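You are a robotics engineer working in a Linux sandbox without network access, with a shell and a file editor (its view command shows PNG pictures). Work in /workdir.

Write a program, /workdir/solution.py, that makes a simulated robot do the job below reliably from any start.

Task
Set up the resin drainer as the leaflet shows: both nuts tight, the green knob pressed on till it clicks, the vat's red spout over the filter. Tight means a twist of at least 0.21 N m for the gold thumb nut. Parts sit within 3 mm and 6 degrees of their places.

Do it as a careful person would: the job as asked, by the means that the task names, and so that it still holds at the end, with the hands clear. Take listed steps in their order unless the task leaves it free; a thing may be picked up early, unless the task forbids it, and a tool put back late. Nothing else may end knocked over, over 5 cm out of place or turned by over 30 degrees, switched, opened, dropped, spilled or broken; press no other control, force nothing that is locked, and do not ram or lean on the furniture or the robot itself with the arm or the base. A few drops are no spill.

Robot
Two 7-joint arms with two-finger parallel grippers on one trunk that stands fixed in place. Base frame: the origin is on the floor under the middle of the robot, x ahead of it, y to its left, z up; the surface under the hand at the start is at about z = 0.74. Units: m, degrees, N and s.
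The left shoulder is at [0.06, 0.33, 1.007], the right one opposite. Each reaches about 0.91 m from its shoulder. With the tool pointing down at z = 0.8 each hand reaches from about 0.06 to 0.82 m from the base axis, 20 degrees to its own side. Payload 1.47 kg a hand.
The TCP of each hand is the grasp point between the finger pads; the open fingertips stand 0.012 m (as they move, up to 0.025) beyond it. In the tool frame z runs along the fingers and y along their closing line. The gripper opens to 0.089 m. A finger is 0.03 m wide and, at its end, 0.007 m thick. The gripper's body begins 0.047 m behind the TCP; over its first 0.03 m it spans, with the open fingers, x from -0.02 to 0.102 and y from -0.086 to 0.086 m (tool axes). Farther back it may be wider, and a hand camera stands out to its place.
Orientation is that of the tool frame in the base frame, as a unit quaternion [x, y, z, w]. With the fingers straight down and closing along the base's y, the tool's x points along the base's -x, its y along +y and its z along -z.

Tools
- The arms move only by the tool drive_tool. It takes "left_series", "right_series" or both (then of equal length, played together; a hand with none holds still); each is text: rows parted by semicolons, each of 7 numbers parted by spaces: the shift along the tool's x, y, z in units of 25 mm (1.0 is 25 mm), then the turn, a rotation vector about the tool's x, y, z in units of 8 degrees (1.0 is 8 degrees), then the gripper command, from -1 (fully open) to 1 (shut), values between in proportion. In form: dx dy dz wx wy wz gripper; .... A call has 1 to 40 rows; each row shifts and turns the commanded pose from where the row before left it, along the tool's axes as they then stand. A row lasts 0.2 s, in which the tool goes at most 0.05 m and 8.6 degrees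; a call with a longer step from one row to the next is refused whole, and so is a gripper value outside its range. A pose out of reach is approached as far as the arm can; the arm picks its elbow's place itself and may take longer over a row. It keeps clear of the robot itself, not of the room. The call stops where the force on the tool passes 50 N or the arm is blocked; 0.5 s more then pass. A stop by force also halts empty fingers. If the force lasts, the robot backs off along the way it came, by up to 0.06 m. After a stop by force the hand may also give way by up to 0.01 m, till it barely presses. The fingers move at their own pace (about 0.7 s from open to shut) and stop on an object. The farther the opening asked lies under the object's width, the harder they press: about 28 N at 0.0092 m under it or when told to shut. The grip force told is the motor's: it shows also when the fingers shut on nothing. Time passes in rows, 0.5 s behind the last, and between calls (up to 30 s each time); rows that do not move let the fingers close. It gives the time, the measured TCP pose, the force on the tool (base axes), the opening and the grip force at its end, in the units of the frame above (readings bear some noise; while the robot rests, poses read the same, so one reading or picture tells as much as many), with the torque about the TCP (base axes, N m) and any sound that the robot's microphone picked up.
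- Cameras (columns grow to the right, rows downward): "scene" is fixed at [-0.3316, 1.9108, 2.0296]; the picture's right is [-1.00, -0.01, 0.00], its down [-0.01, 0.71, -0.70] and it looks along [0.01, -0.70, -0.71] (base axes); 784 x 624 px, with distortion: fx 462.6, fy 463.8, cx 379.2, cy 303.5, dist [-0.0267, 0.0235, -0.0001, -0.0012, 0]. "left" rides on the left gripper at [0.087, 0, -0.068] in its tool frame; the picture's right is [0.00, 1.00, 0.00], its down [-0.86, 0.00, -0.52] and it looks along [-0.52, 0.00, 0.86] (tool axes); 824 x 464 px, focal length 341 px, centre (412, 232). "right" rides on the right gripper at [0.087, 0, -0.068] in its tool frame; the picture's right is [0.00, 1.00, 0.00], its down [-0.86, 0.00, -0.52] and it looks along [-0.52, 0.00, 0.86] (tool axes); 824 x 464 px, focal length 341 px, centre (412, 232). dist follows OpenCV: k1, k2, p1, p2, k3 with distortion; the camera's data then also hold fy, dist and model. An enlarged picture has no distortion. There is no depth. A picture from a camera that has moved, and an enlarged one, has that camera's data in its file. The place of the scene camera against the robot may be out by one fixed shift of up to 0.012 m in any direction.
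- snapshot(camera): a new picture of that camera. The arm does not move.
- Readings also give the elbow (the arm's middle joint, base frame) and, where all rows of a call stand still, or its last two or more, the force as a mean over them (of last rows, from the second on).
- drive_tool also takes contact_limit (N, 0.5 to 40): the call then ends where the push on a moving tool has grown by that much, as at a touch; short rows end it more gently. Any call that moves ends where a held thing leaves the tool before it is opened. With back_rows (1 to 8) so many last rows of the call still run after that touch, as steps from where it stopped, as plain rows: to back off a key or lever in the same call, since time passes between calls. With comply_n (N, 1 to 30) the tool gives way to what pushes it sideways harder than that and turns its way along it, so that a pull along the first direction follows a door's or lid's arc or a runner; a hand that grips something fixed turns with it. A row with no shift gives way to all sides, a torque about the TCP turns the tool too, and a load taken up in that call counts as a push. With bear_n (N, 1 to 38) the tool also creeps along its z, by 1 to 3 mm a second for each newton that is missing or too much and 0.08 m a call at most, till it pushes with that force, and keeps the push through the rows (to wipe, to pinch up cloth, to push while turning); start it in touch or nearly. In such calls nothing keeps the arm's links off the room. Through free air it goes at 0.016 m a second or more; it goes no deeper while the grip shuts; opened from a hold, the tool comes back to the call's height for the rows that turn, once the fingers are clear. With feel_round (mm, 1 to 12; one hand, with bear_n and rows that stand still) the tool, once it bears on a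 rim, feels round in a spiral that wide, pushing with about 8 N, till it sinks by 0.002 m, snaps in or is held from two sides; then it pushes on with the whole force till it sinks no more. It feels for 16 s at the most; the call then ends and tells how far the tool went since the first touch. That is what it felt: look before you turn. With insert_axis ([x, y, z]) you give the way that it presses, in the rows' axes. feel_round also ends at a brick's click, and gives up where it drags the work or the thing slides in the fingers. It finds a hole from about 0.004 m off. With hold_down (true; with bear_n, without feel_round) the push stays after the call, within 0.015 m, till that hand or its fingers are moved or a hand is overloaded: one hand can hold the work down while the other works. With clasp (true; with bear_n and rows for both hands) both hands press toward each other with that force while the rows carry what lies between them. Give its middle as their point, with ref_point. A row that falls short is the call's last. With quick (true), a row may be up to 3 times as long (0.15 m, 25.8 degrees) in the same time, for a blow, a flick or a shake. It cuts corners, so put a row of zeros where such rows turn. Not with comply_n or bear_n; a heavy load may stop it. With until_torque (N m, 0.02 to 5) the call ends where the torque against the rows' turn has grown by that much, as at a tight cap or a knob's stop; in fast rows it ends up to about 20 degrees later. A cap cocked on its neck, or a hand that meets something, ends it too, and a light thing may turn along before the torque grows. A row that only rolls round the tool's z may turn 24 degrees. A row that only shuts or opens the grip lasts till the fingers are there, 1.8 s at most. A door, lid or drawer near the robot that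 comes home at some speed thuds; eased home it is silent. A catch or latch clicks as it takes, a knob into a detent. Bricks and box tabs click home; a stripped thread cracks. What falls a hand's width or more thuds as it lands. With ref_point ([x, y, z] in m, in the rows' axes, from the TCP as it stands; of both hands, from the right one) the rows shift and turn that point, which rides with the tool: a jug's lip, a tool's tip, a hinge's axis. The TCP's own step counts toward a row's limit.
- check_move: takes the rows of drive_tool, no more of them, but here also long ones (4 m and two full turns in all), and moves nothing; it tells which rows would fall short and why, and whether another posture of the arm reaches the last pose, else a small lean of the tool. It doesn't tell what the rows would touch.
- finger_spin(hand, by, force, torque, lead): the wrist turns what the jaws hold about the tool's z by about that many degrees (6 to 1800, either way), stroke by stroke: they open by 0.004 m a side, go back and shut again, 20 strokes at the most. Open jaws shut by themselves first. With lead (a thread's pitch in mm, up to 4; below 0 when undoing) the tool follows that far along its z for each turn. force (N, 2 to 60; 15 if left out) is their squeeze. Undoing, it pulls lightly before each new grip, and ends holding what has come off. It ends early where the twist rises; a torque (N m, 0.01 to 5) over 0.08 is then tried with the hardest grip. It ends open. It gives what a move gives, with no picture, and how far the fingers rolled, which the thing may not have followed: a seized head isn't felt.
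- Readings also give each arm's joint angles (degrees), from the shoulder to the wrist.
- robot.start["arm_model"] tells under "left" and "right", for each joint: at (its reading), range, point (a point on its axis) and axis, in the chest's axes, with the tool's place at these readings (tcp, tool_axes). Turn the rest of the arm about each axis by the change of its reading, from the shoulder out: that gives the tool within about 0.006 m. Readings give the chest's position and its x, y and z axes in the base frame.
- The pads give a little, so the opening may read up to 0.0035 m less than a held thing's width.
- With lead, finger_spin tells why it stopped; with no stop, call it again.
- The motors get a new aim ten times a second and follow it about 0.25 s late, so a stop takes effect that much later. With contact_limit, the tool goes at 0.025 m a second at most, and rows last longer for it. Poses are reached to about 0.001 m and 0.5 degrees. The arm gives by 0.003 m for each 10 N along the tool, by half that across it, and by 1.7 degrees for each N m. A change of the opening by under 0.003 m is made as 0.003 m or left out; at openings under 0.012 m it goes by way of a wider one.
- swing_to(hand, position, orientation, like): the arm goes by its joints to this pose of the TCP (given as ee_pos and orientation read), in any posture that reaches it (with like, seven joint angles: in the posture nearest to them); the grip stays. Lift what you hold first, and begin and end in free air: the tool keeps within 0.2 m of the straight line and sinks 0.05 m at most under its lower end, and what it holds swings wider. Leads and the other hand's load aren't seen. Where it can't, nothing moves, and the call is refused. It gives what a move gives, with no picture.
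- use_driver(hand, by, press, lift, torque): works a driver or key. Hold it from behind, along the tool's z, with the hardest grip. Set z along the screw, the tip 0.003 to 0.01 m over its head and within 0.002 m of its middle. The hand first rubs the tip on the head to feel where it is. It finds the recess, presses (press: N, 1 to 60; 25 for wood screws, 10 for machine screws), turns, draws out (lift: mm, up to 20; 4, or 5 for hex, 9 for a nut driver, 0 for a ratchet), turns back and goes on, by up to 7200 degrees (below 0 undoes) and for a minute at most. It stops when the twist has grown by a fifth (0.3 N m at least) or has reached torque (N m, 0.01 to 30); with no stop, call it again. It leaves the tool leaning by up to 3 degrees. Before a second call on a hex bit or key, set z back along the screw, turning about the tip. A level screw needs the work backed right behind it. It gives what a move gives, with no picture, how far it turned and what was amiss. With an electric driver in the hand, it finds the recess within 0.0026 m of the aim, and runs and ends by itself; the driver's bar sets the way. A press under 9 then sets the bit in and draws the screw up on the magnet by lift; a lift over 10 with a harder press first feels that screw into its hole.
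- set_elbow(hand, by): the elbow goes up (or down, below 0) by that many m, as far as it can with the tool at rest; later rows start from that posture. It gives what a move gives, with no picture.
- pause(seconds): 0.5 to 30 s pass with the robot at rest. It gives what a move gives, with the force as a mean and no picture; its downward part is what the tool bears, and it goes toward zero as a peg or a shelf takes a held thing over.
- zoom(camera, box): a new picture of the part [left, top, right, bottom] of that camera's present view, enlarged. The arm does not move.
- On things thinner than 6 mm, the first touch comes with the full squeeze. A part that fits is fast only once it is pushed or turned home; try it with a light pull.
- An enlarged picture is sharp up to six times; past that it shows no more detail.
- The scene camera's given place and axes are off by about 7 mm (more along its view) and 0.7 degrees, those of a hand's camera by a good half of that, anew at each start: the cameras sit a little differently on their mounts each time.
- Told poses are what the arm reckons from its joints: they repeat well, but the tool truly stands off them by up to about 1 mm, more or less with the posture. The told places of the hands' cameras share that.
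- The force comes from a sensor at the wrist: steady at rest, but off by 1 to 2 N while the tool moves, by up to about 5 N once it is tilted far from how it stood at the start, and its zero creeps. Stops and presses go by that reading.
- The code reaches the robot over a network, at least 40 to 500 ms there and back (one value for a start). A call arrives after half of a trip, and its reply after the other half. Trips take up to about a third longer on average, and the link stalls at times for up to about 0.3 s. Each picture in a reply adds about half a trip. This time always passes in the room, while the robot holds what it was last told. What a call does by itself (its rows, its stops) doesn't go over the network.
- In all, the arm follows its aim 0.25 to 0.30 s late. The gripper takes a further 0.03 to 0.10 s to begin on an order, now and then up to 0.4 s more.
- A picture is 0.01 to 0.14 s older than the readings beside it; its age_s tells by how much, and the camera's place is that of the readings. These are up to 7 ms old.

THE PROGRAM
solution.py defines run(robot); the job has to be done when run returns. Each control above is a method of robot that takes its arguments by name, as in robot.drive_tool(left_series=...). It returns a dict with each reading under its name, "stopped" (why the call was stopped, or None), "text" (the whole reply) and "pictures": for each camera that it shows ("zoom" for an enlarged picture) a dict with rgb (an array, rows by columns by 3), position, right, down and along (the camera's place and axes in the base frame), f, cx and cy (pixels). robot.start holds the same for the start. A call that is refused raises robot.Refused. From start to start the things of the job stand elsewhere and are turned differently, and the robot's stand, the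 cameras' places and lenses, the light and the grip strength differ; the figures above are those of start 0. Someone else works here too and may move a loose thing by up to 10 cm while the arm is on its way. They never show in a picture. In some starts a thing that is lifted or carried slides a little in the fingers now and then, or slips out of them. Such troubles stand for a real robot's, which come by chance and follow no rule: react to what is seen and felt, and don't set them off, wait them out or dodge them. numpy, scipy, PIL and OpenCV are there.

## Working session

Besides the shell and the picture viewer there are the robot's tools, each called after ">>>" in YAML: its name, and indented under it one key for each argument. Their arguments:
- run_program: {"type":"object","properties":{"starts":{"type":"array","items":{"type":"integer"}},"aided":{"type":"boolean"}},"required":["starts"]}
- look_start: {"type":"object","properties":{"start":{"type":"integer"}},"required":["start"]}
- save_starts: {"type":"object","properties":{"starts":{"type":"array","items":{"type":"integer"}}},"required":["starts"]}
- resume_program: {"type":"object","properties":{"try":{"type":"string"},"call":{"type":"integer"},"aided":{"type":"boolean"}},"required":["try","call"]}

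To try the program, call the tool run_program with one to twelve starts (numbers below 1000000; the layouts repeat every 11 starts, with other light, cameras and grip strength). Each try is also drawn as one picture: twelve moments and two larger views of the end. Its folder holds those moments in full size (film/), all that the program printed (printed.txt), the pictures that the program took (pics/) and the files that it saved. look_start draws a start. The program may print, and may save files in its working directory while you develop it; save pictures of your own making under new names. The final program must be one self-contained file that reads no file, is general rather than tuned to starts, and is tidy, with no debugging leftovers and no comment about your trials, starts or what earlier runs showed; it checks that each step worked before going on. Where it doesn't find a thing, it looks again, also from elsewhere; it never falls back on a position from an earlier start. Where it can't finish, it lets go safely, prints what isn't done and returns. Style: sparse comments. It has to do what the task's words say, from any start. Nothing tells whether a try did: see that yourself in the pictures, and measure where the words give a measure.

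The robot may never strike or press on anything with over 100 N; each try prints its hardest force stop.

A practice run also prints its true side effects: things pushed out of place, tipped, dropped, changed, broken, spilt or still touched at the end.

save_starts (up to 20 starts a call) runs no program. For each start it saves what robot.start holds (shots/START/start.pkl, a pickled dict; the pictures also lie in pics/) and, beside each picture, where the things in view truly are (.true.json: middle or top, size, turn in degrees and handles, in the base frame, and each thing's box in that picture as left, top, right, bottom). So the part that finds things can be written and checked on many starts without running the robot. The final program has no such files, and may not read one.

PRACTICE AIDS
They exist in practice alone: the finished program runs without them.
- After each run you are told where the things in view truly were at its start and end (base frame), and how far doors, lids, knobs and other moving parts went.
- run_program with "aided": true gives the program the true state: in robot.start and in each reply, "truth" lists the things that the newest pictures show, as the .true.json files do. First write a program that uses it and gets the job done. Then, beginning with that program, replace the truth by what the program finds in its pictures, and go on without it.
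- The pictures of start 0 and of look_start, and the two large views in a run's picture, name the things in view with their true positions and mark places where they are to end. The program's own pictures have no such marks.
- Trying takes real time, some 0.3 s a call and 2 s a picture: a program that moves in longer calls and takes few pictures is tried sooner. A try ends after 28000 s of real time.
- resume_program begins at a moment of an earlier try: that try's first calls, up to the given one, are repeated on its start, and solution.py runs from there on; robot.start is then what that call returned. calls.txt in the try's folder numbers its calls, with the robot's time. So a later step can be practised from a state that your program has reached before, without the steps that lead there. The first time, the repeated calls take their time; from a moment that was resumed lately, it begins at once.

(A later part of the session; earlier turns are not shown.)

```bash
cd /workdir && wc -l src/*.py && cat src/l_worker.py
```

```text
   115 src/a_math.py
    87 src/b_kin.py
   105 src/c_shape.py
   261 src/d_parts.py
   204 src/e_view.py
    71 src/f_clear.py
   211 src/g_plan.py
   127 src/h_rig.py
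   235 src/i_fit.py
   288 src/j_world.py
   196 src/k_tactics.py
   393 src/l_worker.py
   199 src/m_job.py
  2492 total
# ---------------------------------------------------------------- looking, taking and putting

SURVEY = (("left", (0.44, 0.36, 1.10), (0,), -15), ("right", (0.40, -0.25, 1.10), (0,), -15),
          ("right", (0.60, -0.38, 1.10), (90, -90), -25), ("right", (0.74, -0.17, 1.11), (180,), -35),
          ("right", (0.36, -0.33, 1.12), (120, 150, 180, 210, 240), 0), ("left", (0.60, 0.10, 1.10), (90, -90), -25),
          ("left", (0.77, 0.30, 1.10), (180,), -38))
# The cradle goes down with one end higher, so that its holes find their studs one at a time.
TIPPED = mm(-92) @ rot_y(-1.7) @ mm(92)
SQUEEZE = {"roll": 0.009, "post": 0.0105}


class Hold:
    """A part in a hand: its pose in the tool frame as gripped and as last seen, and where it came from."""

    def __init__(self, name, hand, grip, pose, opening, origin, carrier):
        self.name, self.hand, self.grip, self.gripped, self.pose = name, hand, grip, pose, pose
        self.opening, self.origin, self.carrier = opening, origin, carrier
        self.down = unit(-(origin @ inverse(pose))[2, :3] * [1, 0, 1])
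        self.shape = "pinched roll" if name == "roll" else name
        self.tries, self.met = 0, []

    def pinches(self, pose):
        """Whether the pads would still touch the part at this pose in the tool frame."""
        pads = np.mgrid[-0.015:0.015:7j, -1:1:2j, -0.04:0:9j, 0:0:1j].reshape(4, -1).T
        pads = pads * [1, self.opening / 2, 1, 1] + [0, 0, fingertip(self.opening), 0]
        return Obstacle(part(self.name).solids, pose).gaps(pads[None])[0] < 0.002


class Worker:
    def __init__(self, robot):
        self.rig, self.world, self.held = Rig(robot), World(), None
        self.tactics, self.sweeps, self.vain = Tactics(self.rig, self.world), 0, {}

    def travel(self, hand, joints, opening=None, park=True):
        rig = self.rig
        if park:
            self.park(other(hand))
        if opening is not None and opening < rig.asked[hand]:
            rig.jaws(hand, opening)
        load = skin_balls(self.held.name, self.held.pose) if self.held and self.held.hand == hand else None
        route = Planner(rig, hand, self.world.room(), self.world.poses).route(joints, rig.opening(hand), load)
        if route is None:
            if rig.tool(hand)[2, 3] < BENCH + 0.3:
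                rig.drive(hand, shift(0, 0, 0.06) @ rig.tool(hand), speed=0.05, contact_limit=6)
            raise Trouble(f"there is no free route for the {hand} arm")
        for posture in route:
            try:
                rig.swing(hand, posture)
            finally:
                self.feel()
        if opening is not None and opening > rig.asked[hand]:
            rig.jaws(hand, opening)

    def park(self, hand):
        parked = self.tactics.parked.get(hand)
        if parked is not None and np.abs(self.rig.joints(hand) - parked)[:6].max() > 8:
            parked[6] = np.clip(self.rig.joints(hand)[6], parked[6] - 20, parked[6] + 20).clip(-150, 150)
            self.travel(hand, parked, park=False)

    def sweep(self):
        """Pictures of the whole bench from above, from other places each time."""
        views, rng = [], np.random.default_rng(self.sweeps)
        spread, self.sweeps = min(self.sweeps, 1), self.sweeps + 1
        for hand, place, yaws, pitch in SURVEY:
            place, yaws = place + spread * rng.uniform(-0.07, 0.05, 3) * [1, 1, 0], np.add(yaws, spread * rng.uniform(-35, 35))
            planner = Planner(self.rig, hand, self.world.room(), self.world.poses, self.tactics.parked.get(other(hand)))
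            way = planner.way(shift(*place) @ hand_down(yaws, pitch), Stroke(), Stroke())
            if way:
                attempt(self.travel, hand, way.joints, WIDEST)
                views.append(self.rig.snapshot(hand))
        return views

    def survey(self):
        first = [self.rig.view(hand, self.rig.state["pictures"][hand]) for hand in HANDS]
        self.world.survey(first + self.sweep())
        self.tactics.choose_parking()

    def views_round(self, point, distance):
        """Pictures of a place from three sides."""
        views = []
        for _ in range(3):
            way = self.tactics.viewpoint(point, [view.camera[:3, 3] for view in views], distance)
            if way:
                attempt(self.travel, way.hand, way.joints, WIDEST)
                views.append(self.rig.snapshot(way.hand))
        return views

    def search(self, name):
        """Look for a missing thing round where it was, then everywhere, and look closely at what is found."""
        world, last, views = self.world, self.world.lost[name], []
        enough = max(0.6, 0.82 - 0.06 * self.vain.get(name, 0))
        for near in [None] if last is None else [middle(name, last), None]:
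            views += self.sweep() if near is None else self.views_round(np.array([*near[:2], near[2] / 2 + BENCH / 2]), 0.33)
            if views and world.find(name, views, near, 0.4, anyhow=True):
                spot = middle(name, world.poses[name])
                world.lose(name, world.poses[name])
                close = self.views_round(spot, 0.23 + part(name).mesh.radius / 2)
                if world.find(name, close if len(close) > 2 else close + views, spot, enough, anyhow=True):
                    return
                views, world.lost[name] = views + close, last
        self.vain[name] = self.vain.get(name, 0) + 1
        raise Trouble(f"the {kind(name)} is nowhere to be seen")

    def picture(self, hand, close=None, felt=0.0):
        """A picture, and an enlarged one round close if that is given, with the held part fitted in them."""
        views = [self.rig.snapshot(hand)]
        if close is not None:
            views.append(self.rig.zoom(hand, close, 0.045))
        if self.held:
            self.fit_held(views, felt)
            for view in views:
                view.screens.append((part(self.held.name).mesh, view.tool @ self.held.pose))
        return views

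    def fit_held(self, views, felt=0.0):
        """Follow the part in the fingers, where it may have slid down or turned. felt: how much too early it touched."""
        held, others, tool = self.held, self.world.bodies(), views[0].tool
        pads, snug = tool @ shift(0, 0, 0.012), (0.7, 0.3, 0.25, 0.4, 1.0, 0.4)

        def fitted(pose, slack=snug, seen=views[:1]):
            return fit(Guess(held.shape, tool @ pose, slack, pads), seen, others)

        down = unit(-tool[2, :3] * [1, 0, 1])
        ways = [down] if down @ held.down > 0.98 else [down, unit(down + held.down), held.down]
        lower = [shift(*way * drop) @ held.pose for way in ways for drop in np.arange(0.003, 0.048, 0.0025)]
        loose, stays = (3, 0.5, 3, 1.0, 6, 0.5), max(fitted(pose).evidence() for pose in (held.pose, held.gripped))
        changes = [(1.0, fitted(pose, (0.8, 0.2, 0.8, 0.2, 0.7, 0.2))) for pose in lower if held.pinches(pose)]
        changes += [(3.5 if turn else 1.8, fitted(mm(z=12) @ rot_y(turn) @ mm(z=-12) @ held.pose, loose))
                    for turn in (0, 15, -15, 30, -30)]
        changes += [(0.0, fitted(shift(*down * felt) @ held.pose))] if felt > 0.005 else []
        changes = [(doubt, guess) for doubt, guess in changes if guess.support() > 0.4 + 0.1 * doubt]
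        merits = [guess.evidence() - doubt * (7 + 0.08 * abs(stays)) for doubt, guess in changes]
        if max(merits, default=stays) > stays:
            held.gripped = inverse(tool) @ changes[np.argmax(merits)][1].pose
        held.pose, held.down = inverse(tool) @ fitted(held.gripped, seen=views).pose, down

    def look(self, hand, *names, around=False, close=None):
        """Bring the named things up to date, and with around also check the others that are in view."""
        world, views = self.world, self.picture(hand, close)
        changed = []
        for name in dict.fromkeys([*names, *(world.poses if around else ())]):
            if name not in world.poses or name == "leaflet":
                continue
            near = np.linalg.norm(middle(name, world.poses[name]) - views[0].tool[:3, 3]) < 0.15 + part(name).mesh.radius
            support = world.refit(name, views) if name in names or near and name not in world.placed else None
            if not support and world.gone(name, views):
                doubt = 2
            elif name in names and name not in world.placed and support is not None:
                doubt = 2 if not support else 1 if support < 0.55 else 0
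            else:
                doubt = 0
            if doubt and name in world.placed:
                world.lose(name, world.poses[name])
                changed.append(name)
            elif world.follow(name, views, keep=doubt < 2) if doubt else name in names and world.turn_round(name, views):
                changed.append(name)
        if changed:
            raise Moved(f"the {kind(changed[0])} is not where it was")
        return views

    def feel(self):
        """Check that the held part is still between the fingers."""
        held = self.held
        if held and self.rig.opening(held.hand) < (held.opening + self.rig.asked[held.hand]) / 2:
            self.abandon()
            raise Moved(f"the {kind(held.name)} has slipped out of the fingers")

    def abandon(self):
        """Open the jaws and rise clear of a part that will have to be looked for."""
        held, rig, pose = self.held, self.rig, self.here()
        low, high = span(held.name, pose)
        self.world.drop(held.name, shift(0, 0, BENCH - low) @ pose)
        self.held = None
        rig.jaws(held.hand, held.grip.wide)
        tool = rig.tool(held.hand)
        rig.drive(held.hand, shift(0, 0, high + 0.05 - tool[2, 3]) @ tool, speed=0.06, contact_limit=8)

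    def reach(self, name, way):
        """Bring the open fingers round a part, aiming anew from each picture."""
        rig, world, hand = self.rig, self.world, way.hand
        offset = inverse(world.poses[name]) @ way.pose
        self.travel(hand, way.joints, way.come.opening)
        start = rig.tool(hand)
        try:
            for share in (0.4, 0.0):
                self.look(hand, name, around=share > 0)
                goal = way.come.poses(world.poses[name] @ offset, share)
                if rig.drive(hand, goal, speed=0.025, contact_limit=6)["stopped"]:
                    world.follow(name, self.picture(hand))
                    raise Trouble(f"the fingers met something on their way to the {kind(name)}")
            self.look(hand, name)
            if apart(rig.tool(hand), world.poses[name] @ offset) > 0.0018:
                rig.drive(hand, world.poses[name] @ offset, speed=0.02, contact_limit=6)
        except Trouble:
            rig.drive(hand, start, contact_limit=15)
            raise
        return start

    def shove(self, name):
        rig, world, way = self.rig, self.world, self.tactics.shove(name)
        if way:
            self.travel(way.hand, way.joints, 0.0)
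            self.look(way.hand, name)
            if not rig.drive(way.hand, way.pose, speed=0.025, contact_limit=4)["stopped"]:
                rig.drive(way.hand, way.go.poses(way.pose, 1), speed=0.02, contact_limit=5)
            tool = shift(*-0.2 * way.go.world) @ rig.tool(way.hand)
            world.move(name, shift(*(tool - way.pose)[:2, 3], 0) @ world.poses[name])
            rig.drive(way.hand, tool, way.come.poses(tool, 1), speed=0.025, contact_limit=8)

    def pick(self, name, way):
        rig, world, hand, grip = self.rig, self.world, way.hand, way.grip
        start = self.reach(name, way)
        rig.jaws(hand, max(0.0, grip.width - SQUEEZE.get(kind(name), 0.015)))
        if not (-0.007 if name == "roll" else -0.004) < rig.opening(hand) - grip.width < 0.003:
            rig.jaws(hand, grip.wide)
            rig.drive(hand, start, contact_limit=15)
            world.follow(name, self.picture(hand))
            raise Trouble(f"the fingers did not close properly on the {kind(name)}")
        tool, carrier = rig.tool(hand), world.on.get(name)
        origin = world.take(name)
        in_hand = inverse(tool) @ origin
        self.held = Hold(name, hand, grip, centred(name, in_hand, grip), rig.opening(hand), origin, carrier)
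        lifted = way.go.poses(tool, 1) @ self.held.pose
        self.carry(lifted, speed=0.04)
        self.picture(hand)
        if self.height(lifted) < -0.008:
            self.carry(shift(0, 0, -self.height(lifted)) @ self.here(), speed=0.04, contact_limit=8)

    def here(self):
        return self.rig.tool(self.held.hand) @ self.held.pose

    def height(self, goal):
        """How far the held part is above a goal."""
        return self.here()[2, 3] - goal[2, 3]

    def carry(self, *goals, **options):
        """Move the held part straight through the poses."""
        if np.linalg.norm(turn_between(self.here(), goals[0])) > np.radians(14):
            raise Moved(f"the {kind(self.held.name)} has turned in the fingers")
        stopped = self.rig.drive(self.held.hand, *(goals @ inverse(self.held.pose)), **options)["stopped"]
        self.feel()
        return stopped

    def lower(self, goal, depth, limit=4):
        """Down past the rim and on till the part rests. Tells how far above the goal it is then."""
        if not (depth and self.carry(shift(0, 0, depth - 0.005) @ goal, speed=0.008, contact_limit=limit)):
            if self.height(goal) < 0.016 or not self.carry(shift(0, 0, 0.006) @ goal, speed=0.02, contact_limit=limit):
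                self.carry(shift(0, 0, -0.03) @ goal, speed=0.012, contact_limit=limit)
        return self.height(goal)

    def hover(self, goals, depth):
        """Bring the held part over one of the goals. Tells the way and which goal it is."""
        held = self.held
        way = self.tactics.put(self.tactics.planner(held.hand), held.name, held.pose, held.grip, goals, depth)
        if not way:
            raise Trouble(f"the {kind(held.name)} can't be put there as it is held")
        self.travel(held.hand, way.joints)
        return way

    def release(self, way):
        held, rig = self.held, self.rig
        self.world.poses[held.name] = self.here()
        self.held = None
        rig.jaws(held.hand, held.grip.loose)
        rig.drive(held.hand, way.go.poses(rig.tool(held.hand), 1), speed=0.06)

    def set_down(self, goals, depth=0.0):
        """Put the held part on the bench, or back into the block."""
        held, world = self.held, self.world
        way = self.hover(goals, depth)
        goal = goals[way.index]
        self.look(held.hand, around=True)
        if not self.carry(shift(0, 0, depth + 0.005) @ goal, speed=0.025, contact_limit=4) or self.height(goal) < depth + 0.008:
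            self.lower(goal, depth)
        if self.height(goal) > 0.005:
            self.picture(held.hand, felt=self.height(goal))
        height = self.height(goal)
        if height > 0.005:
            if not depth and any(abs(height - earlier) < 0.004 for earlier in held.met):
                return self.abandon()
            held.met.append(height)
            self.tactics.blocked.append(middle(held.name, goal)[:2])
            self.carry(shift(0, 0, depth + HOVER) @ self.here(), speed=0.04)
            raise Trouble(f"the {kind(held.name)} met something as it was set down")
        self.release(way)
        world.poses[held.name] = goal if depth else shift(0, 0, BENCH - span(held.name, goal)[0]) @ goal
        world.on[held.name] = "block" if depth else None
        if lean(goal) > 10:
            world.drop(held.name, world.poses[held.name])
        else:
            self.look(held.hand, held.name)

    def put_away(self):
        """Free the hand after a mishap."""
        held, world = self.held, self.world
        options = [(alike(held.name, held.origin), SEATS[held.name].depth)] * (held.carrier == "block" and not held.met)
        near = self.rig.tool(held.hand)[:3, 3]
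        options += [(mm(z=gap) @ self.tactics.resting(held.name, spot, rest), 0.0) for gap in (0, 4, 8)
                    for rest in part(held.name).rests[held.name == "scraper":] for spot in self.tactics.spots(held.name, near)]
        for goals, depth in options:
            if self.tactics.put(self.tactics.planner(held.hand), held.name, held.pose, held.grip, goals, depth):
                return self.set_down(goals, depth)
        raise Trouble(f"there is no place to set the {kind(held.name)} down")

    def insert(self):
        """Put the held part into its seat, and let go only once it is all the way in."""
        held, world, misses = self.held, self.world, []
        name, hand = held.name, held.hand
        depth = SEATS[name].depth - THREAD * (kind(name) == "nut")
        held.tries += 1
        way = self.hover(alike(name, world.entry(name)), depth)
        for _ in range(8):
            goal = self.aim(way.index, depth) @ (TIPPED if name == "cradle" else np.eye(4))
            if self.feel_in(goal, depth, misses):
                break
            self.carry(shift(0, 0, depth + HOVER - self.height(goal)) @ self.here(), speed=0.03)
        else:
            raise Trouble(f"the {kind(name)} does not go into its place")
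        if name in ("cradle", "vat"):
            self.carry(self.here() @ (mm(0, -7) if name == "vat" else inverse(TIPPED)), speed=0.008, contact_limit=2.5)
        self.release(way)
        world.poses[name] = world.entry(name) if kind(name) == "nut" else alike(name, world.seat(name))[way.index]
        world.placed.add(name)
        world.on[name] = SEATS[name].parent
        self.confirm(hand, name)

    def aim(self, index, depth):
        """Come down to just over the seat, picture by picture. Tells the pose to lower the part to."""
        held, world = self.held, self.world
        name, under = held.name, world.under(held.name)

        def goal():
            return alike(name, world.entry(name))[index]

        def close():
            return None if name in ("cradle", "vat") else goal()[:3, 3] + Z * depth

        self.look(held.hand, *under, around=True, close=close() if kind(name) in ("roll", "knob", "nut") else None)
        for _ in range(3):
            stopped = self.carry(shift(0, 0, depth + 0.007) @ goal(), speed=0.025, contact_limit=4)
            views = self.picture(held.hand, close(), felt=(self.height(goal()) - depth) * bool(stopped))
            for below in under[-2:] if name == "cradle" else under[-1:]:
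                world.refit(below, views, (0.7, 0.7, 0, 0, 0, 0.1))
            if np.linalg.norm((self.here() - goal())[:2, 3]) < 0.003:
                break
            self.carry(shift(0, 0, depth + HOVER) @ goal(), speed=0.04)
        return goal()

    def feel_in(self, goal, depth, misses):
        """Touch down at one likely place after another till the part goes in. Tells whether it did."""
        held, height, leeway = self.held, depth, np.clip(depth / 4, 0.003, 0.009)
        for _ in range(7):
            seen = (goal @ inverse(held.pose) @ held.gripped)[:2, 3]
            aim = shift(*next_try([at[:2] - seen for at in misses if abs(at[2] - height) < 0.003]), 0) @ goal
            clear = max(self.height(goal), height + 0.002)
            self.carry(shift(0, 0, clear - self.height(goal)) @ self.here(), shift(0, 0, clear) @ aim,
                       speed=0.02, contact_limit=6)
            height = self.lower(aim, min(depth, clear))
            if 0.002 < height < 0.6 * depth:
                height = self.lower(aim, 0, 9)
            if height < leeway:
                self.picture(held.hand)
                off = inverse(goal) @ self.here()
                return -0.028 < off[2, 3] < leeway + 0.001 and np.linalg.norm(off[:2, 3]) < 0.008 and lean(off) < 8
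            misses.append(np.append((self.rig.tool(held.hand) @ held.gripped)[:2, 3], height))
        return False

    def confirm(self, hand, name):
        """See that a part which was let go sits where it belongs."""
        world = self.world
        views = self.look(hand, *world.under(name), around=True)
        if not (world.refit(name, views, (2, 2, 2, 1.5, 1.5, 2)) or 0) > 0.5 or not world.sits(name):
            world.drop(name, world.poses[name])
            raise Moved(f"the {kind(name)} is not seen to sit right")


def next_try(misses):
    """The likeliest place of a seat's mouth, round where it is seen, given the places where it is not."""
    spots = np.mgrid[-20:21, -20:21].reshape(2, -1).T * 0.00025
    odds = 1 / (1 + (spots ** 2).sum(1) / 0.0025 ** 2) ** 2
    for miss in misses:
        odds *= 1 - 0.9 * np.exp(-((spots - miss) ** 2).sum(1) / 0.00085 ** 2)
    return spots[odds.argmax()]


def centred(name, in_hand, grip):
    """The part's pose in the tool frame once the pads have squared and centred it."""
    ideal = inverse(alike(name, np.eye(4)) @ grip.pose)
    ideal = ideal[np.argmax([np.trace(pose[:3, :3].T @ in_hand[:3, :3]) for pose in ideal])]
    pads = np.array([0, 0, fingertip(grip.width) - 0.012])
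    x, _, z = apply(in_hand @ inverse(ideal), pads[None])[0]
    about_y = np.degrees(turn_between(np.eye(4), in_hand @ inverse(ideal))[1])
    return shift(x, 0, z) @ rot_y(about_y) @ shift(*-pads) @ inverse(grip.pose)
```

```bash
cd /workdir && cat src/m_job.py src/d_parts.py
```

```text
# ---------------------------------------------------------------- the job

TIGHT = 0.25
FASTENED = ("knob", "nut1", "nut2")


class Job(Worker):
    def __init__(self, robot):
        super().__init__(robot)
        self.fast, self.checked = set(), {}

    def done(self, name):
        return name in self.world.placed and (name in self.fast or name not in FASTENED)

    def next_part(self):
        return next((name for name in ORDER if not self.done(name)), None)

    def fetch(self, transfer, fixed=()):
        """Clear the way for a transfer, or if it is clear take the part. Tells whether it is in the hand."""
        name, pick = transfer.name, transfer.pick
        if transfer.blockers:
            blocker = min(transfer.blockers, key=ORDER.index)
            self.tactics.blocked.append(middle(blocker, self.world.poses[blocker])[:2])
            self.set_aside(blocker, (*fixed, name))
            return False
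        key = (kind(name), pick.hand, pick.grip)
        self.tactics.shunned[key] = self.tactics.shunned.get(key, 0) + 0.5
        self.fast.discard(name)
        self.pick(name, pick)
        return True

    def set_aside(self, name, fixed=(), transfer=None):
        transfer = transfer or self.tactics.to_spot(name, fixed)
        if not transfer:
            if kind(name) in self.world.fallen:
                self.shove(name)
            self.world.drop(name, self.world.poses[name])
            raise Trouble(f"the {kind(name)} can't be taken as it lies")
        if self.fetch(transfer, fixed):
            self.set_down(alike(name, transfer.goal))

    def boxed_in(self, name):
        """A later part that could not be taken any more once this one is in place."""
        world, tactics = self.world, self.tactics
        others = [later for later in world.loose() if later != name]
        for later in others:
            if apart(self.checked.get(later, np.eye(4)), world.poses[later]) > 0.01:
                if tactics.reachable(later, *tactics.future(later)):
                    self.checked[later] = world.poses[later]
                elif (not tactics.reachable(later, {**world.poses, name: world.seat(name)}, others)
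                      and tactics.reachable(later, world.poses, world.loose())):
                    return later

    def install(self, name):
        world, tactics = self.world, self.tactics
        twin = kind(name) + "2"
        if twin != name and twin in world.loose():
            first = tactics.to_seat(name)
            world.swap(name, twin)
            if cheapest([first, tactics.to_seat(name)]) is first:
                world.swap(name, twin)
        early = self.boxed_in(name)
        if early:
            return self.set_aside(early)
        vague = world.askew.get(name) or kind(name) in STEADY and lean(world.poses[name]) > 10
        direct = None if vague else tactics.to_seat(name)
        if not direct or direct.cost > 6:
            staged = tactics.to_spot(name, limit=direct.cost - 3 if direct else np.inf)
            if staged or not direct:
                return self.set_aside(name, (), staged)
        if self.fetch(direct):
            self.rig.heard = ""
            self.insert()

    def press_knob(self):
        rig, world = self.rig, self.world
        way = self.tactics.press(world.poses["knob"] @ mm(z=19))
        if not way:
            raise Trouble("the knob can't be pressed from any side")
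        offset = inverse(world.poses["knob"]) @ way.pose
        self.travel(way.hand, way.joints, 0.0)
        self.look(way.hand, "base", "roll", "knob")
        goal = world.poses["knob"] @ offset
        rig.drive(way.hand, shift(0, 0, 0.005) @ goal, contact_limit=5)
        for force in (16, 26, 34, 40):
            rig.drive(way.hand, shift(0, 0, -0.03) @ goal, speed=0.008, contact_limit=force)
            if rig.clicked():
                self.fast.add("knob")
                break
        rig.drive(way.hand, way.go.poses(goal, 1), speed=0.06)
        if "knob" not in self.fast:
            raise Trouble("the knob has not clicked")
        self.confirm(way.hand, "knob")

    def screw(self, name):
        """Run a nut down stroke by stroke, then tighten it while reading the twist."""
        rig, world = self.rig, self.world
        way, sweep = self.tactics.wrench(name)
        if not way:
            raise Trouble("the nut can't be turned from any side")
        hand, grip = way.hand, way.grip
        world.poses[name] = shift(*world.poses[name][:3, 3])
        way.pose = shift(*(world.poses[name] - world.seat(name))[:3, 3]) @ way.pose
        offset = inverse(world.poses[name]) @ way.pose
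        self.reach(name, way)
        try:
            turned = 0.0
            while turned < 4000:
                nut, rest = world.poses[name], world.seat(name)[2, 3]
                rig.drive(hand, nut @ offset, speed=0.02)
                rig.jaws(hand, grip.width - 0.015)
                if abs(rig.opening(hand) - grip.width) > 0.003:
                    world.drop(name, nut)
                    raise Trouble("the fingers did not close properly on the nut")
                sink = min(LEAD * sweep / 360, max(0.0, nut[2, 3] - rest))
                went, firm = rig.circle(hand, nut[:3, 3], -sweep, -sink, until_torque=0.12)
                rig.jaws(hand, grip.loose)
                if firm:
                    more, twist_now = self.tighten(hand, grip, nut[:3, 3], sweep + went)
                    went += more
                    if twist_now >= TIGHT:
                        self.fast.add(name)
                        break
                turned -= went
                rig.circle(hand, nut[:3, 3], -went, 0.0)
                world.poses[name] = shift(0, 0, sink * went / sweep) @ nut
                self.look(hand, "cradle", name)
            else:
                raise Trouble("the nut does not get tight")
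        finally:
            rig.jaws(hand, grip.loose)
            rig.drive(hand, way.go.poses(rig.tool(hand), 1), speed=0.06)
        world.poses[name] = world.seat(name)
        self.confirm(hand, name)

    def tighten(self, hand, grip, centre, room):
        """Turn on in small steps. Tells the turn, and the twist: what the reading falls by as the jaws open."""
        rig, went = self.rig, 0.0
        zero = reading = rig.twist_about(hand, centre)
        rig.jaws(hand, grip.width - 0.015)
        while reading - zero < TIGHT + 0.035 and room + went > 2 and went > -60:
            went += rig.circle(hand, centre, -min(room + went, 7 if went and reading - zero < 0.1 else 3), 0.0, step=2)[0]
            reading = rig.twist_about(hand, centre)
        rig.jaws(hand, grip.loose)
        return went, reading - rig.twist_about(hand, centre)

    def step(self):
        """Do the next thing that needs doing."""
        world, name = self.world, self.next_part()
        if self.held and self.held.name == name and self.held.tries < 2 and set(world.under(name)) <= set(world.poses):
            self.insert()
        elif self.held:
            self.put_away()
        elif world.lost:
            self.search(min(world.lost, key=SEARCH_ORDER.index))
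        elif name not in world.placed:
            self.install(name)
        elif name == "knob":
            self.press_knob()
        else:
            self.screw(name)

    def work(self):
        mishaps = {}
        self.survey()
        while self.next_part():
            name = self.next_part()
            try:
                self.step()
                mishaps[name] = mishaps.get(name, 0) + 0.3
            except Trouble as trouble:
                print(f"{trouble}; trying again")
                mishaps[name] = mishaps.get(name, 0) + (0.5 if isinstance(trouble, Moved) else 1)
            if mishaps[name] > 12:
                return

    def let_go(self):
        """The last resort: lower the held part till it rests on something, and open the jaws."""
        drop = span(self.held.name, self.here())[0] - BENCH + 0.03
        self.carry(shift(0, 0, -drop) @ self.here(), speed=0.025, contact_limit=4)
        self.abandon()

    def finish(self):
        """Let go of whatever is held and bring the hands clear."""
        for action in (self.put_away, self.put_away, self.put_away, self.let_go):
            if self.held:
                attempt(action)
        for hand in HANDS:
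            attempt(self.park, hand)


def run(robot):
    job = Job(robot)
    try:
        job.work()
    finally:
        job.finish()
        missing = [name for name in ORDER if not job.done(name)]
        print("Not done: " + ", ".join(missing) if missing else "The drainer is set up.")
# ---------------------------------------------------------------- the kit

def box(dx, dy, low, high, at=(0, 0), corner=0.0, under=np.eye(4)):
    """A solid to keep clear of: (pose, half sizes and corner radius)."""
    return (under @ shift(at[0] / 1000, at[1] / 1000, (low + high) / 2000),
            np.array([dx / 2, dy / 2, (high - low) / 2, corner]) / 1000)


def drum(radius, low, high, at=(0, 0)):
    return box(2 * radius, 2 * radius, low, high, at, radius)


def mm(x=0.0, y=0.0, z=0.0):
    return shift(x / 1000, y / 1000, z / 1000)


class Grip:
    """A way to hold a part: the tool's pose in the part's frame once the fingers are shut on it."""

    def __init__(self, width, low, tilt, cost=0.0, at=np.eye(4), beyond=18.0):
        self.width, self.tilt = width / 1000, tilt
        self.wide, self.loose = min(self.width + 0.016, WIDEST), min(self.width + 0.01, WIDEST)
        self.cost = cost + abs(tilt) / 30 + max(tilt, 0) / 90
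        sin = np.sin(np.radians(tilt))
        tips = mm(beyond * sin, 0, low + 15 * abs(sin)) @ hand_down(0, tilt)
        self.pose = at @ tips @ shift(0, 0, -fingertip(self.width))


def grips(width, low, tilts, cost=0.0, **place):
    return [Grip(width, low, tilt, cost, **place) for tilt in tilts]


def shallow(width, low, cost=1.0, **place):
    """Grips that reach only just past the axis, for a part that lies on its side or stands far off."""
    return grips(width, low, (45, -45, 55, -55, 65, -65), cost, beyond=3, **place)


def flat(width, low, reach, cost):
    """Grips for a thin part that lies on its side: the leading corner of the fingers gets so far past its axis."""
    return [Grip(width, low, s * tilt, cost, beyond=(reach - 15 * np.cos(np.radians(tilt))) / np.sin(np.radians(tilt)))
            for tilt in (45, 65, 90) for s in (1, -1)]


def from_below(width, top):
    """The same for a part that lies on its head."""
    return shallow(width, 2, 2.0, at=mm(z=top) @ rot_x(180))


def all_round(width, z, at=np.eye(4)):
    """Grips from any side that reach just past a point on the axis, for a part that lies askew."""
    return [Grip(width, -6, 0, 4.5, at @ mm(z=z) @ rot_y(turn)) for turn in range(0, 360, 20)]


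class Part:
    """symmetry: how many turns about z look alike. rests: its poses on the bench, upright first."""

    def __init__(self, colours, pieces, solids, symmetry=1, holds=(), rests=()):
        mesh = (Mesh if solids else Wire)(*pieces)
        self.colours, self.mesh, self.solids = colours, mesh, solids
        self.symmetry, self.grips = symmetry, list(holds)
        self.round = symmetry > 4
        self.rests = [np.eye(4)]
        for turn in rests:
            x, y, _ = turn[:3, :3] @ mesh.middle
            self.rests.append(shift(-x, -y, -apply(turn, mesh.points)[:, 2].min()) @ turn)
        self.skin, self.facing = mesh.scatter(160)


def hole(radius, z, at):
    return lathe((radius + 0.5, z), (radius, z), (radius, z - 3), at=at)


def socket(dx, dy, inner_x, inner_y, top, at):
    return stack((0, 0, 14), (dx, dy, 14), (dx, dy, top), (inner_x, inner_y, top), (inner_x, inner_y, 14), at=at)


def ring(outer, inner, top, at):
    return lathe((0, 14), (outer, 14), (outer, top), (inner, top), (inner, 14), at=at)


SLOT, PEG, BOTTLE_RING, SPINDLE_RING = (-118, -40), (-66, -56), (0, -40), (100, -40)
SOCKETS = ((-92, 40), (92, 40))
BLOCK_HOLES = ((-85, 45), (-20, 45))
RAMP = mm(0, -60.0, 9.4) @ rot_x(25)
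TUBE = lathe((17.4, 0), (28.8, 0), (28.8, 110), (17.4, 110), (17.4, 0))
ROUND = 24
BRIGHT = ("cap", "scraper", "funnel", "filter", "knob", "cradle")
TILTS = (0, 15, -15, 30, -30, 45, -45, -55, 65, -65, -78, 90, -90)
MILD, STEEP = TILTS[:7], (65, -65, 90, -90)
ON_SIDE, HEAD_DOWN = rot_y(-90), rot_y(180)

PARTS = {
    "base": Part(
        ("grey", "black"),
        [stack((0, 0, 0), (280, 160, 0), (280, 160, 11.5), (279.3, 159.3, 12.8), (277.5, 157.5, 13.7), (275, 155, 14),
               (0, 0, 14)),
         socket(16, 62, 4.7, 51.3, 41.6, SLOT), lathe((0, 14), (13, 14), (13, 22.8), (0, 22.8), at=PEG),
         ring(32, 29, 26, BOTTLE_RING), ring(30.1, 16.3, 30, SPINDLE_RING),
         *[socket(32, 32, 20.7, 20.7, 35.6, at) for at in SOCKETS]],
        [box(280, 160, 0, 14), box(16, 62, 12, 42, SLOT), drum(13, 12, 23, PEG), drum(32, 12, 26, BOTTLE_RING),
         drum(30, 12, 30, SPINDLE_RING), *[box(32, 32, 12, 36, at) for at in SOCKETS]]),
    "block": Part(
        ("wood", "cream"),
        [brick(250, 150, 0, 34), hole(28, 34, (15, -38)), hole(10.4, 34, (-80, -38)), hole(17, 34, (45, 45))],
        [box(250, 150, 0, 34)]),
    "scraper": Part(
        ("orange", "red"),
        [stack((0, 0, 0), (4, 49.5, 0), (4, 49.5, 36.6), (4, 20.6, 56.3), (0, 0, 56.3)),
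         bar((0, 0, 0, 56.3), (9.4, 18.2, 1, 56.3), (12.4, 21.2, 2.5, 58.3), (12.4, 21.2, 2.5, 121.8),
             (10.9, 19.7, 2, 123.2), (8.4, 17.2, 1, 123.8), (0, 0, 0, 123.8))],
        [box(4, 50, 0, 54), box(12, 21, 54, 124)], 2,
        grips(12.6, 84, TILTS, at=rot_z(90)) + grips(21.2, 84, MILD, 1.5)
        + flat(21.2, 64, 3.3, 1.5) + flat(21.2, 88, 1.5, 3)
        + all_round(21.2, 90) + all_round(12.6, 90, rot_z(90)), [rot_y(-92)]),
    "cap": Part(
        ("red", "pink"), [lathe((0, 16), (14.2, 16), (14.2, 0), (16.5, 0), (16.5, 18.2), (0, 18.2))],
        [drum(16.5, 0, 18.2)], ROUND,
        grips(33, 3.5, TILTS) + shallow(33, 2) + from_below(33, 18.2) + all_round(33, 9), [ON_SIDE, HEAD_DOWN]),
    "spindle": Part(
        ("wood",), [lathe((0, 0), (16, 0), (16, 127.8), (13.1, 132), (6, 132), (6, 140.6), (4.5, 143), (0, 143))],
        [drum(16, 0, 132), drum(6, 132, 143)], ROUND,
        grips(32, 88, TILTS, beyond=12) + shallow(32, 72) + grips(32, 58, STEEP, 1, beyond=7) + all_round(32, 50),
        [ON_SIDE]),
    "bottle": Part(
        ("black", "white"), [lathe((0, 0), (27.1, 0), (27.1, 69.6), (13.6, 79.8), (13.6, 100), (10.1, 100), (10.1, 60))],
        [drum(27, 0, 72), drum(20, 72, 78), drum(13.5, 78, 100)], ROUND,
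        grips(54, 42, TILTS) + grips(27, 82, TILTS, 0.8) + shallow(27, 81) + all_round(54, 35), [ON_SIDE]),
    "funnel": Part(
        ("blue",),
        [lathe((0, 0), (9.4, 0), (9.4, 17.8), (15, 17.8), (15, 20.9), (11.7, 20.9), (30, 45), (30, 55), (27.6, 55),
               (27.6, 46), (8, 21))],
        [drum(9, 0, 18), drum(15, 18, 27), drum(21, 27, 34), drum(26, 34, 40), drum(30, 40, 55)], ROUND,
        grips(60, 38, TILTS) + shallow(60, 33) + grips(30, -10, (65, -65), 1, beyond=5)
        + from_below(60, 55) + all_round(60, 50), [rot_y(-65), HEAD_DOWN, ON_SIDE]),
    "roll": Part(
        ("white",), [TUBE], [drum(29, 0, 110)], ROUND,
        grips(58, 72, TILTS) + grips(58, 42, STEEP, 1) + shallow(58, 72) + all_round(58, 45), [ON_SIDE]),
    "pinched roll": Part(("white",), [TUBE * [1, 0.93, 1]], [drum(29, 0, 110)], ROUND),
    "knob": Part(
        ("lime",), [lathe((0, 11), (6.2, 11), (6.2, 0), (21, 0), (21, 10.8), (19, 16), (10, 18), (0, 18.7))],
        [drum(21, 0, 18)], ROUND,
        grips(42, 3, TILTS) + shallow(42, 2) + from_below(42, 18.7) + all_round(42, 6), [HEAD_DOWN, ON_SIDE]),
    "filter": Part(
        ("pink",),
        [lathe((0, 0), (10, 0), (24, 18), (27, 18), (27, 27), (30.1, 27), (30.1, 38.2), (24.2, 38.2), (24.2, 18.5),
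               (0, 5))],
        [drum(18, 0, 10), drum(27, 10, 27), drum(30, 27, 38)], ROUND,
        grips(60, 29, TILTS) + shallow(60, 24) + from_below(60, 38.2) + all_round(60, 32.5),
        [rot_y(-47), HEAD_DOWN, ON_SIDE]),
    "post": Part(
        ("wood", "grey", "black"),
        [brick(19.4, 19.4, 0, 161.7), lathe((0, 161.7), (3.8, 161.7), (3.8, 181), (3, 183), (0, 183), sides=18)],
        [box(20, 20, 0, 162), drum(4, 162, 184)], 4,
        grips(20, 126, TILTS, beyond=7) + flat(20, 85, 6.7, 1) + all_round(20, 70)
        + [grip for low in (-5, 35, 135) for grip in flat(20, low, 4, 4)], [ON_SIDE]),
    "cradle": Part(
        ("yellow",),
        [brick(214, 36, 0, 7.6)] + [piece for s in (1, -1) for piece in (
            hole(4.7, 7.6, (s * 92, 0)), brick(4.8, 26.8, 7.6, 55, (s * 49.5, 0)),
            slab([(-60, 0), (45, 0), (45, 58.3), (-60, 9.4)], s * 28.5, 13),
            slab([(-74, 0), (-60, 0), (-60, 9.4), (-65.9, 22), (-74, 18.7)], s * 28.5, 13))],
        [box(214, 36, 0, 8)] + [solid for s in (1, -1) for solid in (
            box(5, 27, 0, 55, (s * 49.5, 0)), box(13, 14, 0, 22, (s * 28.5, -67)),
            box(13, 35, 0, 25, (s * 28.5, -42.5)), box(13, 35, 0, 42, (s * 28.5, -7.5)),
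            box(13, 35, 0, 58, (s * 28.5, 27.5)))], 1,
        [grip for s in (1, -1) for width, low, x, y, cost in (
            (70, 14, 0, 32, 0), (70, 4, 0, -35, 1), (13, 22, 28.5, 32, 1.5), (13, 22, -28.5, 32, 1.5))
         for grip in grips(width, low, -s * np.sign(y) * np.array([0, 15, 30, 45, 55]), cost,
                           at=mm(x, y) @ rot_z(90 * s), beyond=0)]
        + [grip for yaw in (0, 180) for grip in grips(36, 2.5, (0,), 1.0, at=rot_z(yaw))]),
    "nut": Part(
        ("wood", "yellow", "orange"), [lathe((4, 0), (8.4, 0), (8.4, 4.6), (13.8, 4.6), (13.8, 14.5), (4, 14.5), (4, 0))],
        [drum(14, 0, 14.5)], ROUND,
        grips(27.3, 5, TILTS) + shallow(27.3, 2) + from_below(27.3, 14.5) + all_round(27.3, 9.5), [ON_SIDE, HEAD_DOWN]),
    "vat": Part(
        ("black", "grey"),
        [stack((0, 0, 0), (91.8, 140, 0), (91.8, 140, 27.7), (68.2, 116.2, 27.7), (68.2, 116.2, 3.3), (0, 0, 3.3)),
         brick(26, 13, 15, 17.6, (0, -76.5))],
        [box(92, 140, 0, 3.3), box(26, 13, 12, 22, (0, -76.5))]
        + [solid for s in (1, -1) for solid in (box(12, 140, 0, 27, (s * 40, 0)), box(92, 12, 0, 27, (0, s * 64)))], 1,
        [grip for yaw in (0, 180) for grip in grips(12, 7, MILD, 0.5, at=mm(0, 64) @ rot_z(yaw), beyond=12)]
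        + [grip for yaw in (90, 270) for s in (1, -1) for y, cost in ((30, 0.2), (0, 0), (-30, 0.2)) for grip in grips(
            12, 7, (0, 25, -25, 45, -45, 55, -55), cost, at=mm(s * 40, y) @ rot_z(yaw), beyond=0)],
        [HEAD_DOWN]),
    "leaflet": Part(
        ("white",), [slab([(-100, 2), (-98, 2), (50, 260), (48, 260)], 0, 421)],
        [box(430, 20, 0, 308, under=mm(0, -97) @ rot_x(-29.5)), box(430, 200, 0, 25), box(430, 130, 0, 140, (0, 35))]),
    "fingers": Part(
        ("black",),
        [np.array(line) * [1, s, 1] for s in (1, -1) for line in (
            [(-14.4, 44.45, -25), (-14.4, 44.45, 10.9), (13, 44.45, 10.9)],
            [(14.25, 47, 11.4), (14.25, 52.4, 11.4), (14.25, 52.4, 0)], [(12.2, 55.2, -4), (12.2, 55.2, -23)])], []),
}


class Seat:
    """A part's place on its parent, how deep it goes in (mm), and its play there (mm and degrees)."""

    def __init__(self, parent, at, depth, play):
        self.parent, self.at, self.depth, self.play = parent, at, depth / 1000, play


SEATS = {
    "cap": Seat("base", mm(*PEG, 14), 9, (1, 1, 0.5, 0.5, 0.5, 0)),
    "scraper": Seat("base", mm(*SLOT, 14), 28, (0.5, 0.7, 0.5, 1.5, 1.5, 1)),
    "bottle": Seat("base", mm(*BOTTLE_RING, 14), 12, (1, 1, 0, 0, 0, 0)),
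    "spindle": Seat("base", mm(*SPINDLE_RING, 14), 16, (0.4, 0.4, 0, 0.6, 0.6, 0)),
    "funnel": Seat("bottle", mm(z=82), 18, (1, 1, 0.3, 0.7, 0.7, 0)),
    "roll": Seat("spindle", mm(z=16), 127, (1, 1, 0.3, 0.4, 0.4, 0)),
    "filter": Seat("funnel", mm(z=28), 27, (0.7, 0.7, 0.3, 0.7, 0.7, 0)),
    "knob": Seat("spindle", mm(z=132.2), 11, (1, 1, 0.5, 0, 0, 0)),
    "post1": Seat("base", mm(*SOCKETS[0], 14), 22, (0.3, 0.3, 0, 0.8, 0.8, 1.2)),
    "post2": Seat("base", mm(*SOCKETS[1], 14), 22, (0.3, 0.3, 0, 0.8, 0.8, 1.2)),
    "cradle": Seat("base", mm(0, 40, 176), 21, (2, 2, 0.5, 0.8, 0.3, 1.2)),
    "nut1": Seat("cradle", mm(-92, 0, 7.7), 14, (1, 1, 0.5, 0, 0, 0)),
    "nut2": Seat("cradle", mm(92, 0, 7.7), 14, (1, 1, 0.5, 0, 0, 0)),
    "vat": Seat("cradle", RAMP @ mm(0, 70, 0), 25, (1, 2, 0.4, 0.4, 0.4, 1)),
}
STUD, THREAD, LEAD, SPOUT = np.array([0, 0, 0.183]), 0.008, 0.00125, np.array([0, -0.0765, 0.018])


def kind(name):
    return name.rstrip("12")


def part(name):
    return PARTS[kind(name)]


def alike(name, pose):
    """All poses of the thing that come to the same."""
    count = part(name).symmetry
    return pose @ rot_z(np.arange(count) * 360 / count)


def alike_within(name, a, b, distance):
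    """Whether two poses of the thing differ by less than distance at every point."""
    skin = part(name).skin
    return np.linalg.norm(apply(alike(name, a), skin) - apply(b, skin), axis=2).max(1).min() < distance


def flipped(name, pose):
    """The pose with the thing's body in the same place, but the other way round."""
    body = part(name).solids[0][0]
    return pose @ body @ rot_x(180) @ inverse(body)


def middle(name, pose):
    return apply(pose, part(name).mesh.middle[None])[0]


def span(name, pose):
    """The heights of the thing's lowest and highest points."""
    heights = apply(pose, part(name).mesh.points)[:, 2]
    return heights.min(), heights.max()


def skin_balls(name, pose):
    return np.column_stack([apply(pose, part(name).skin), np.full(len(part(name).skin), 0.002)])
```

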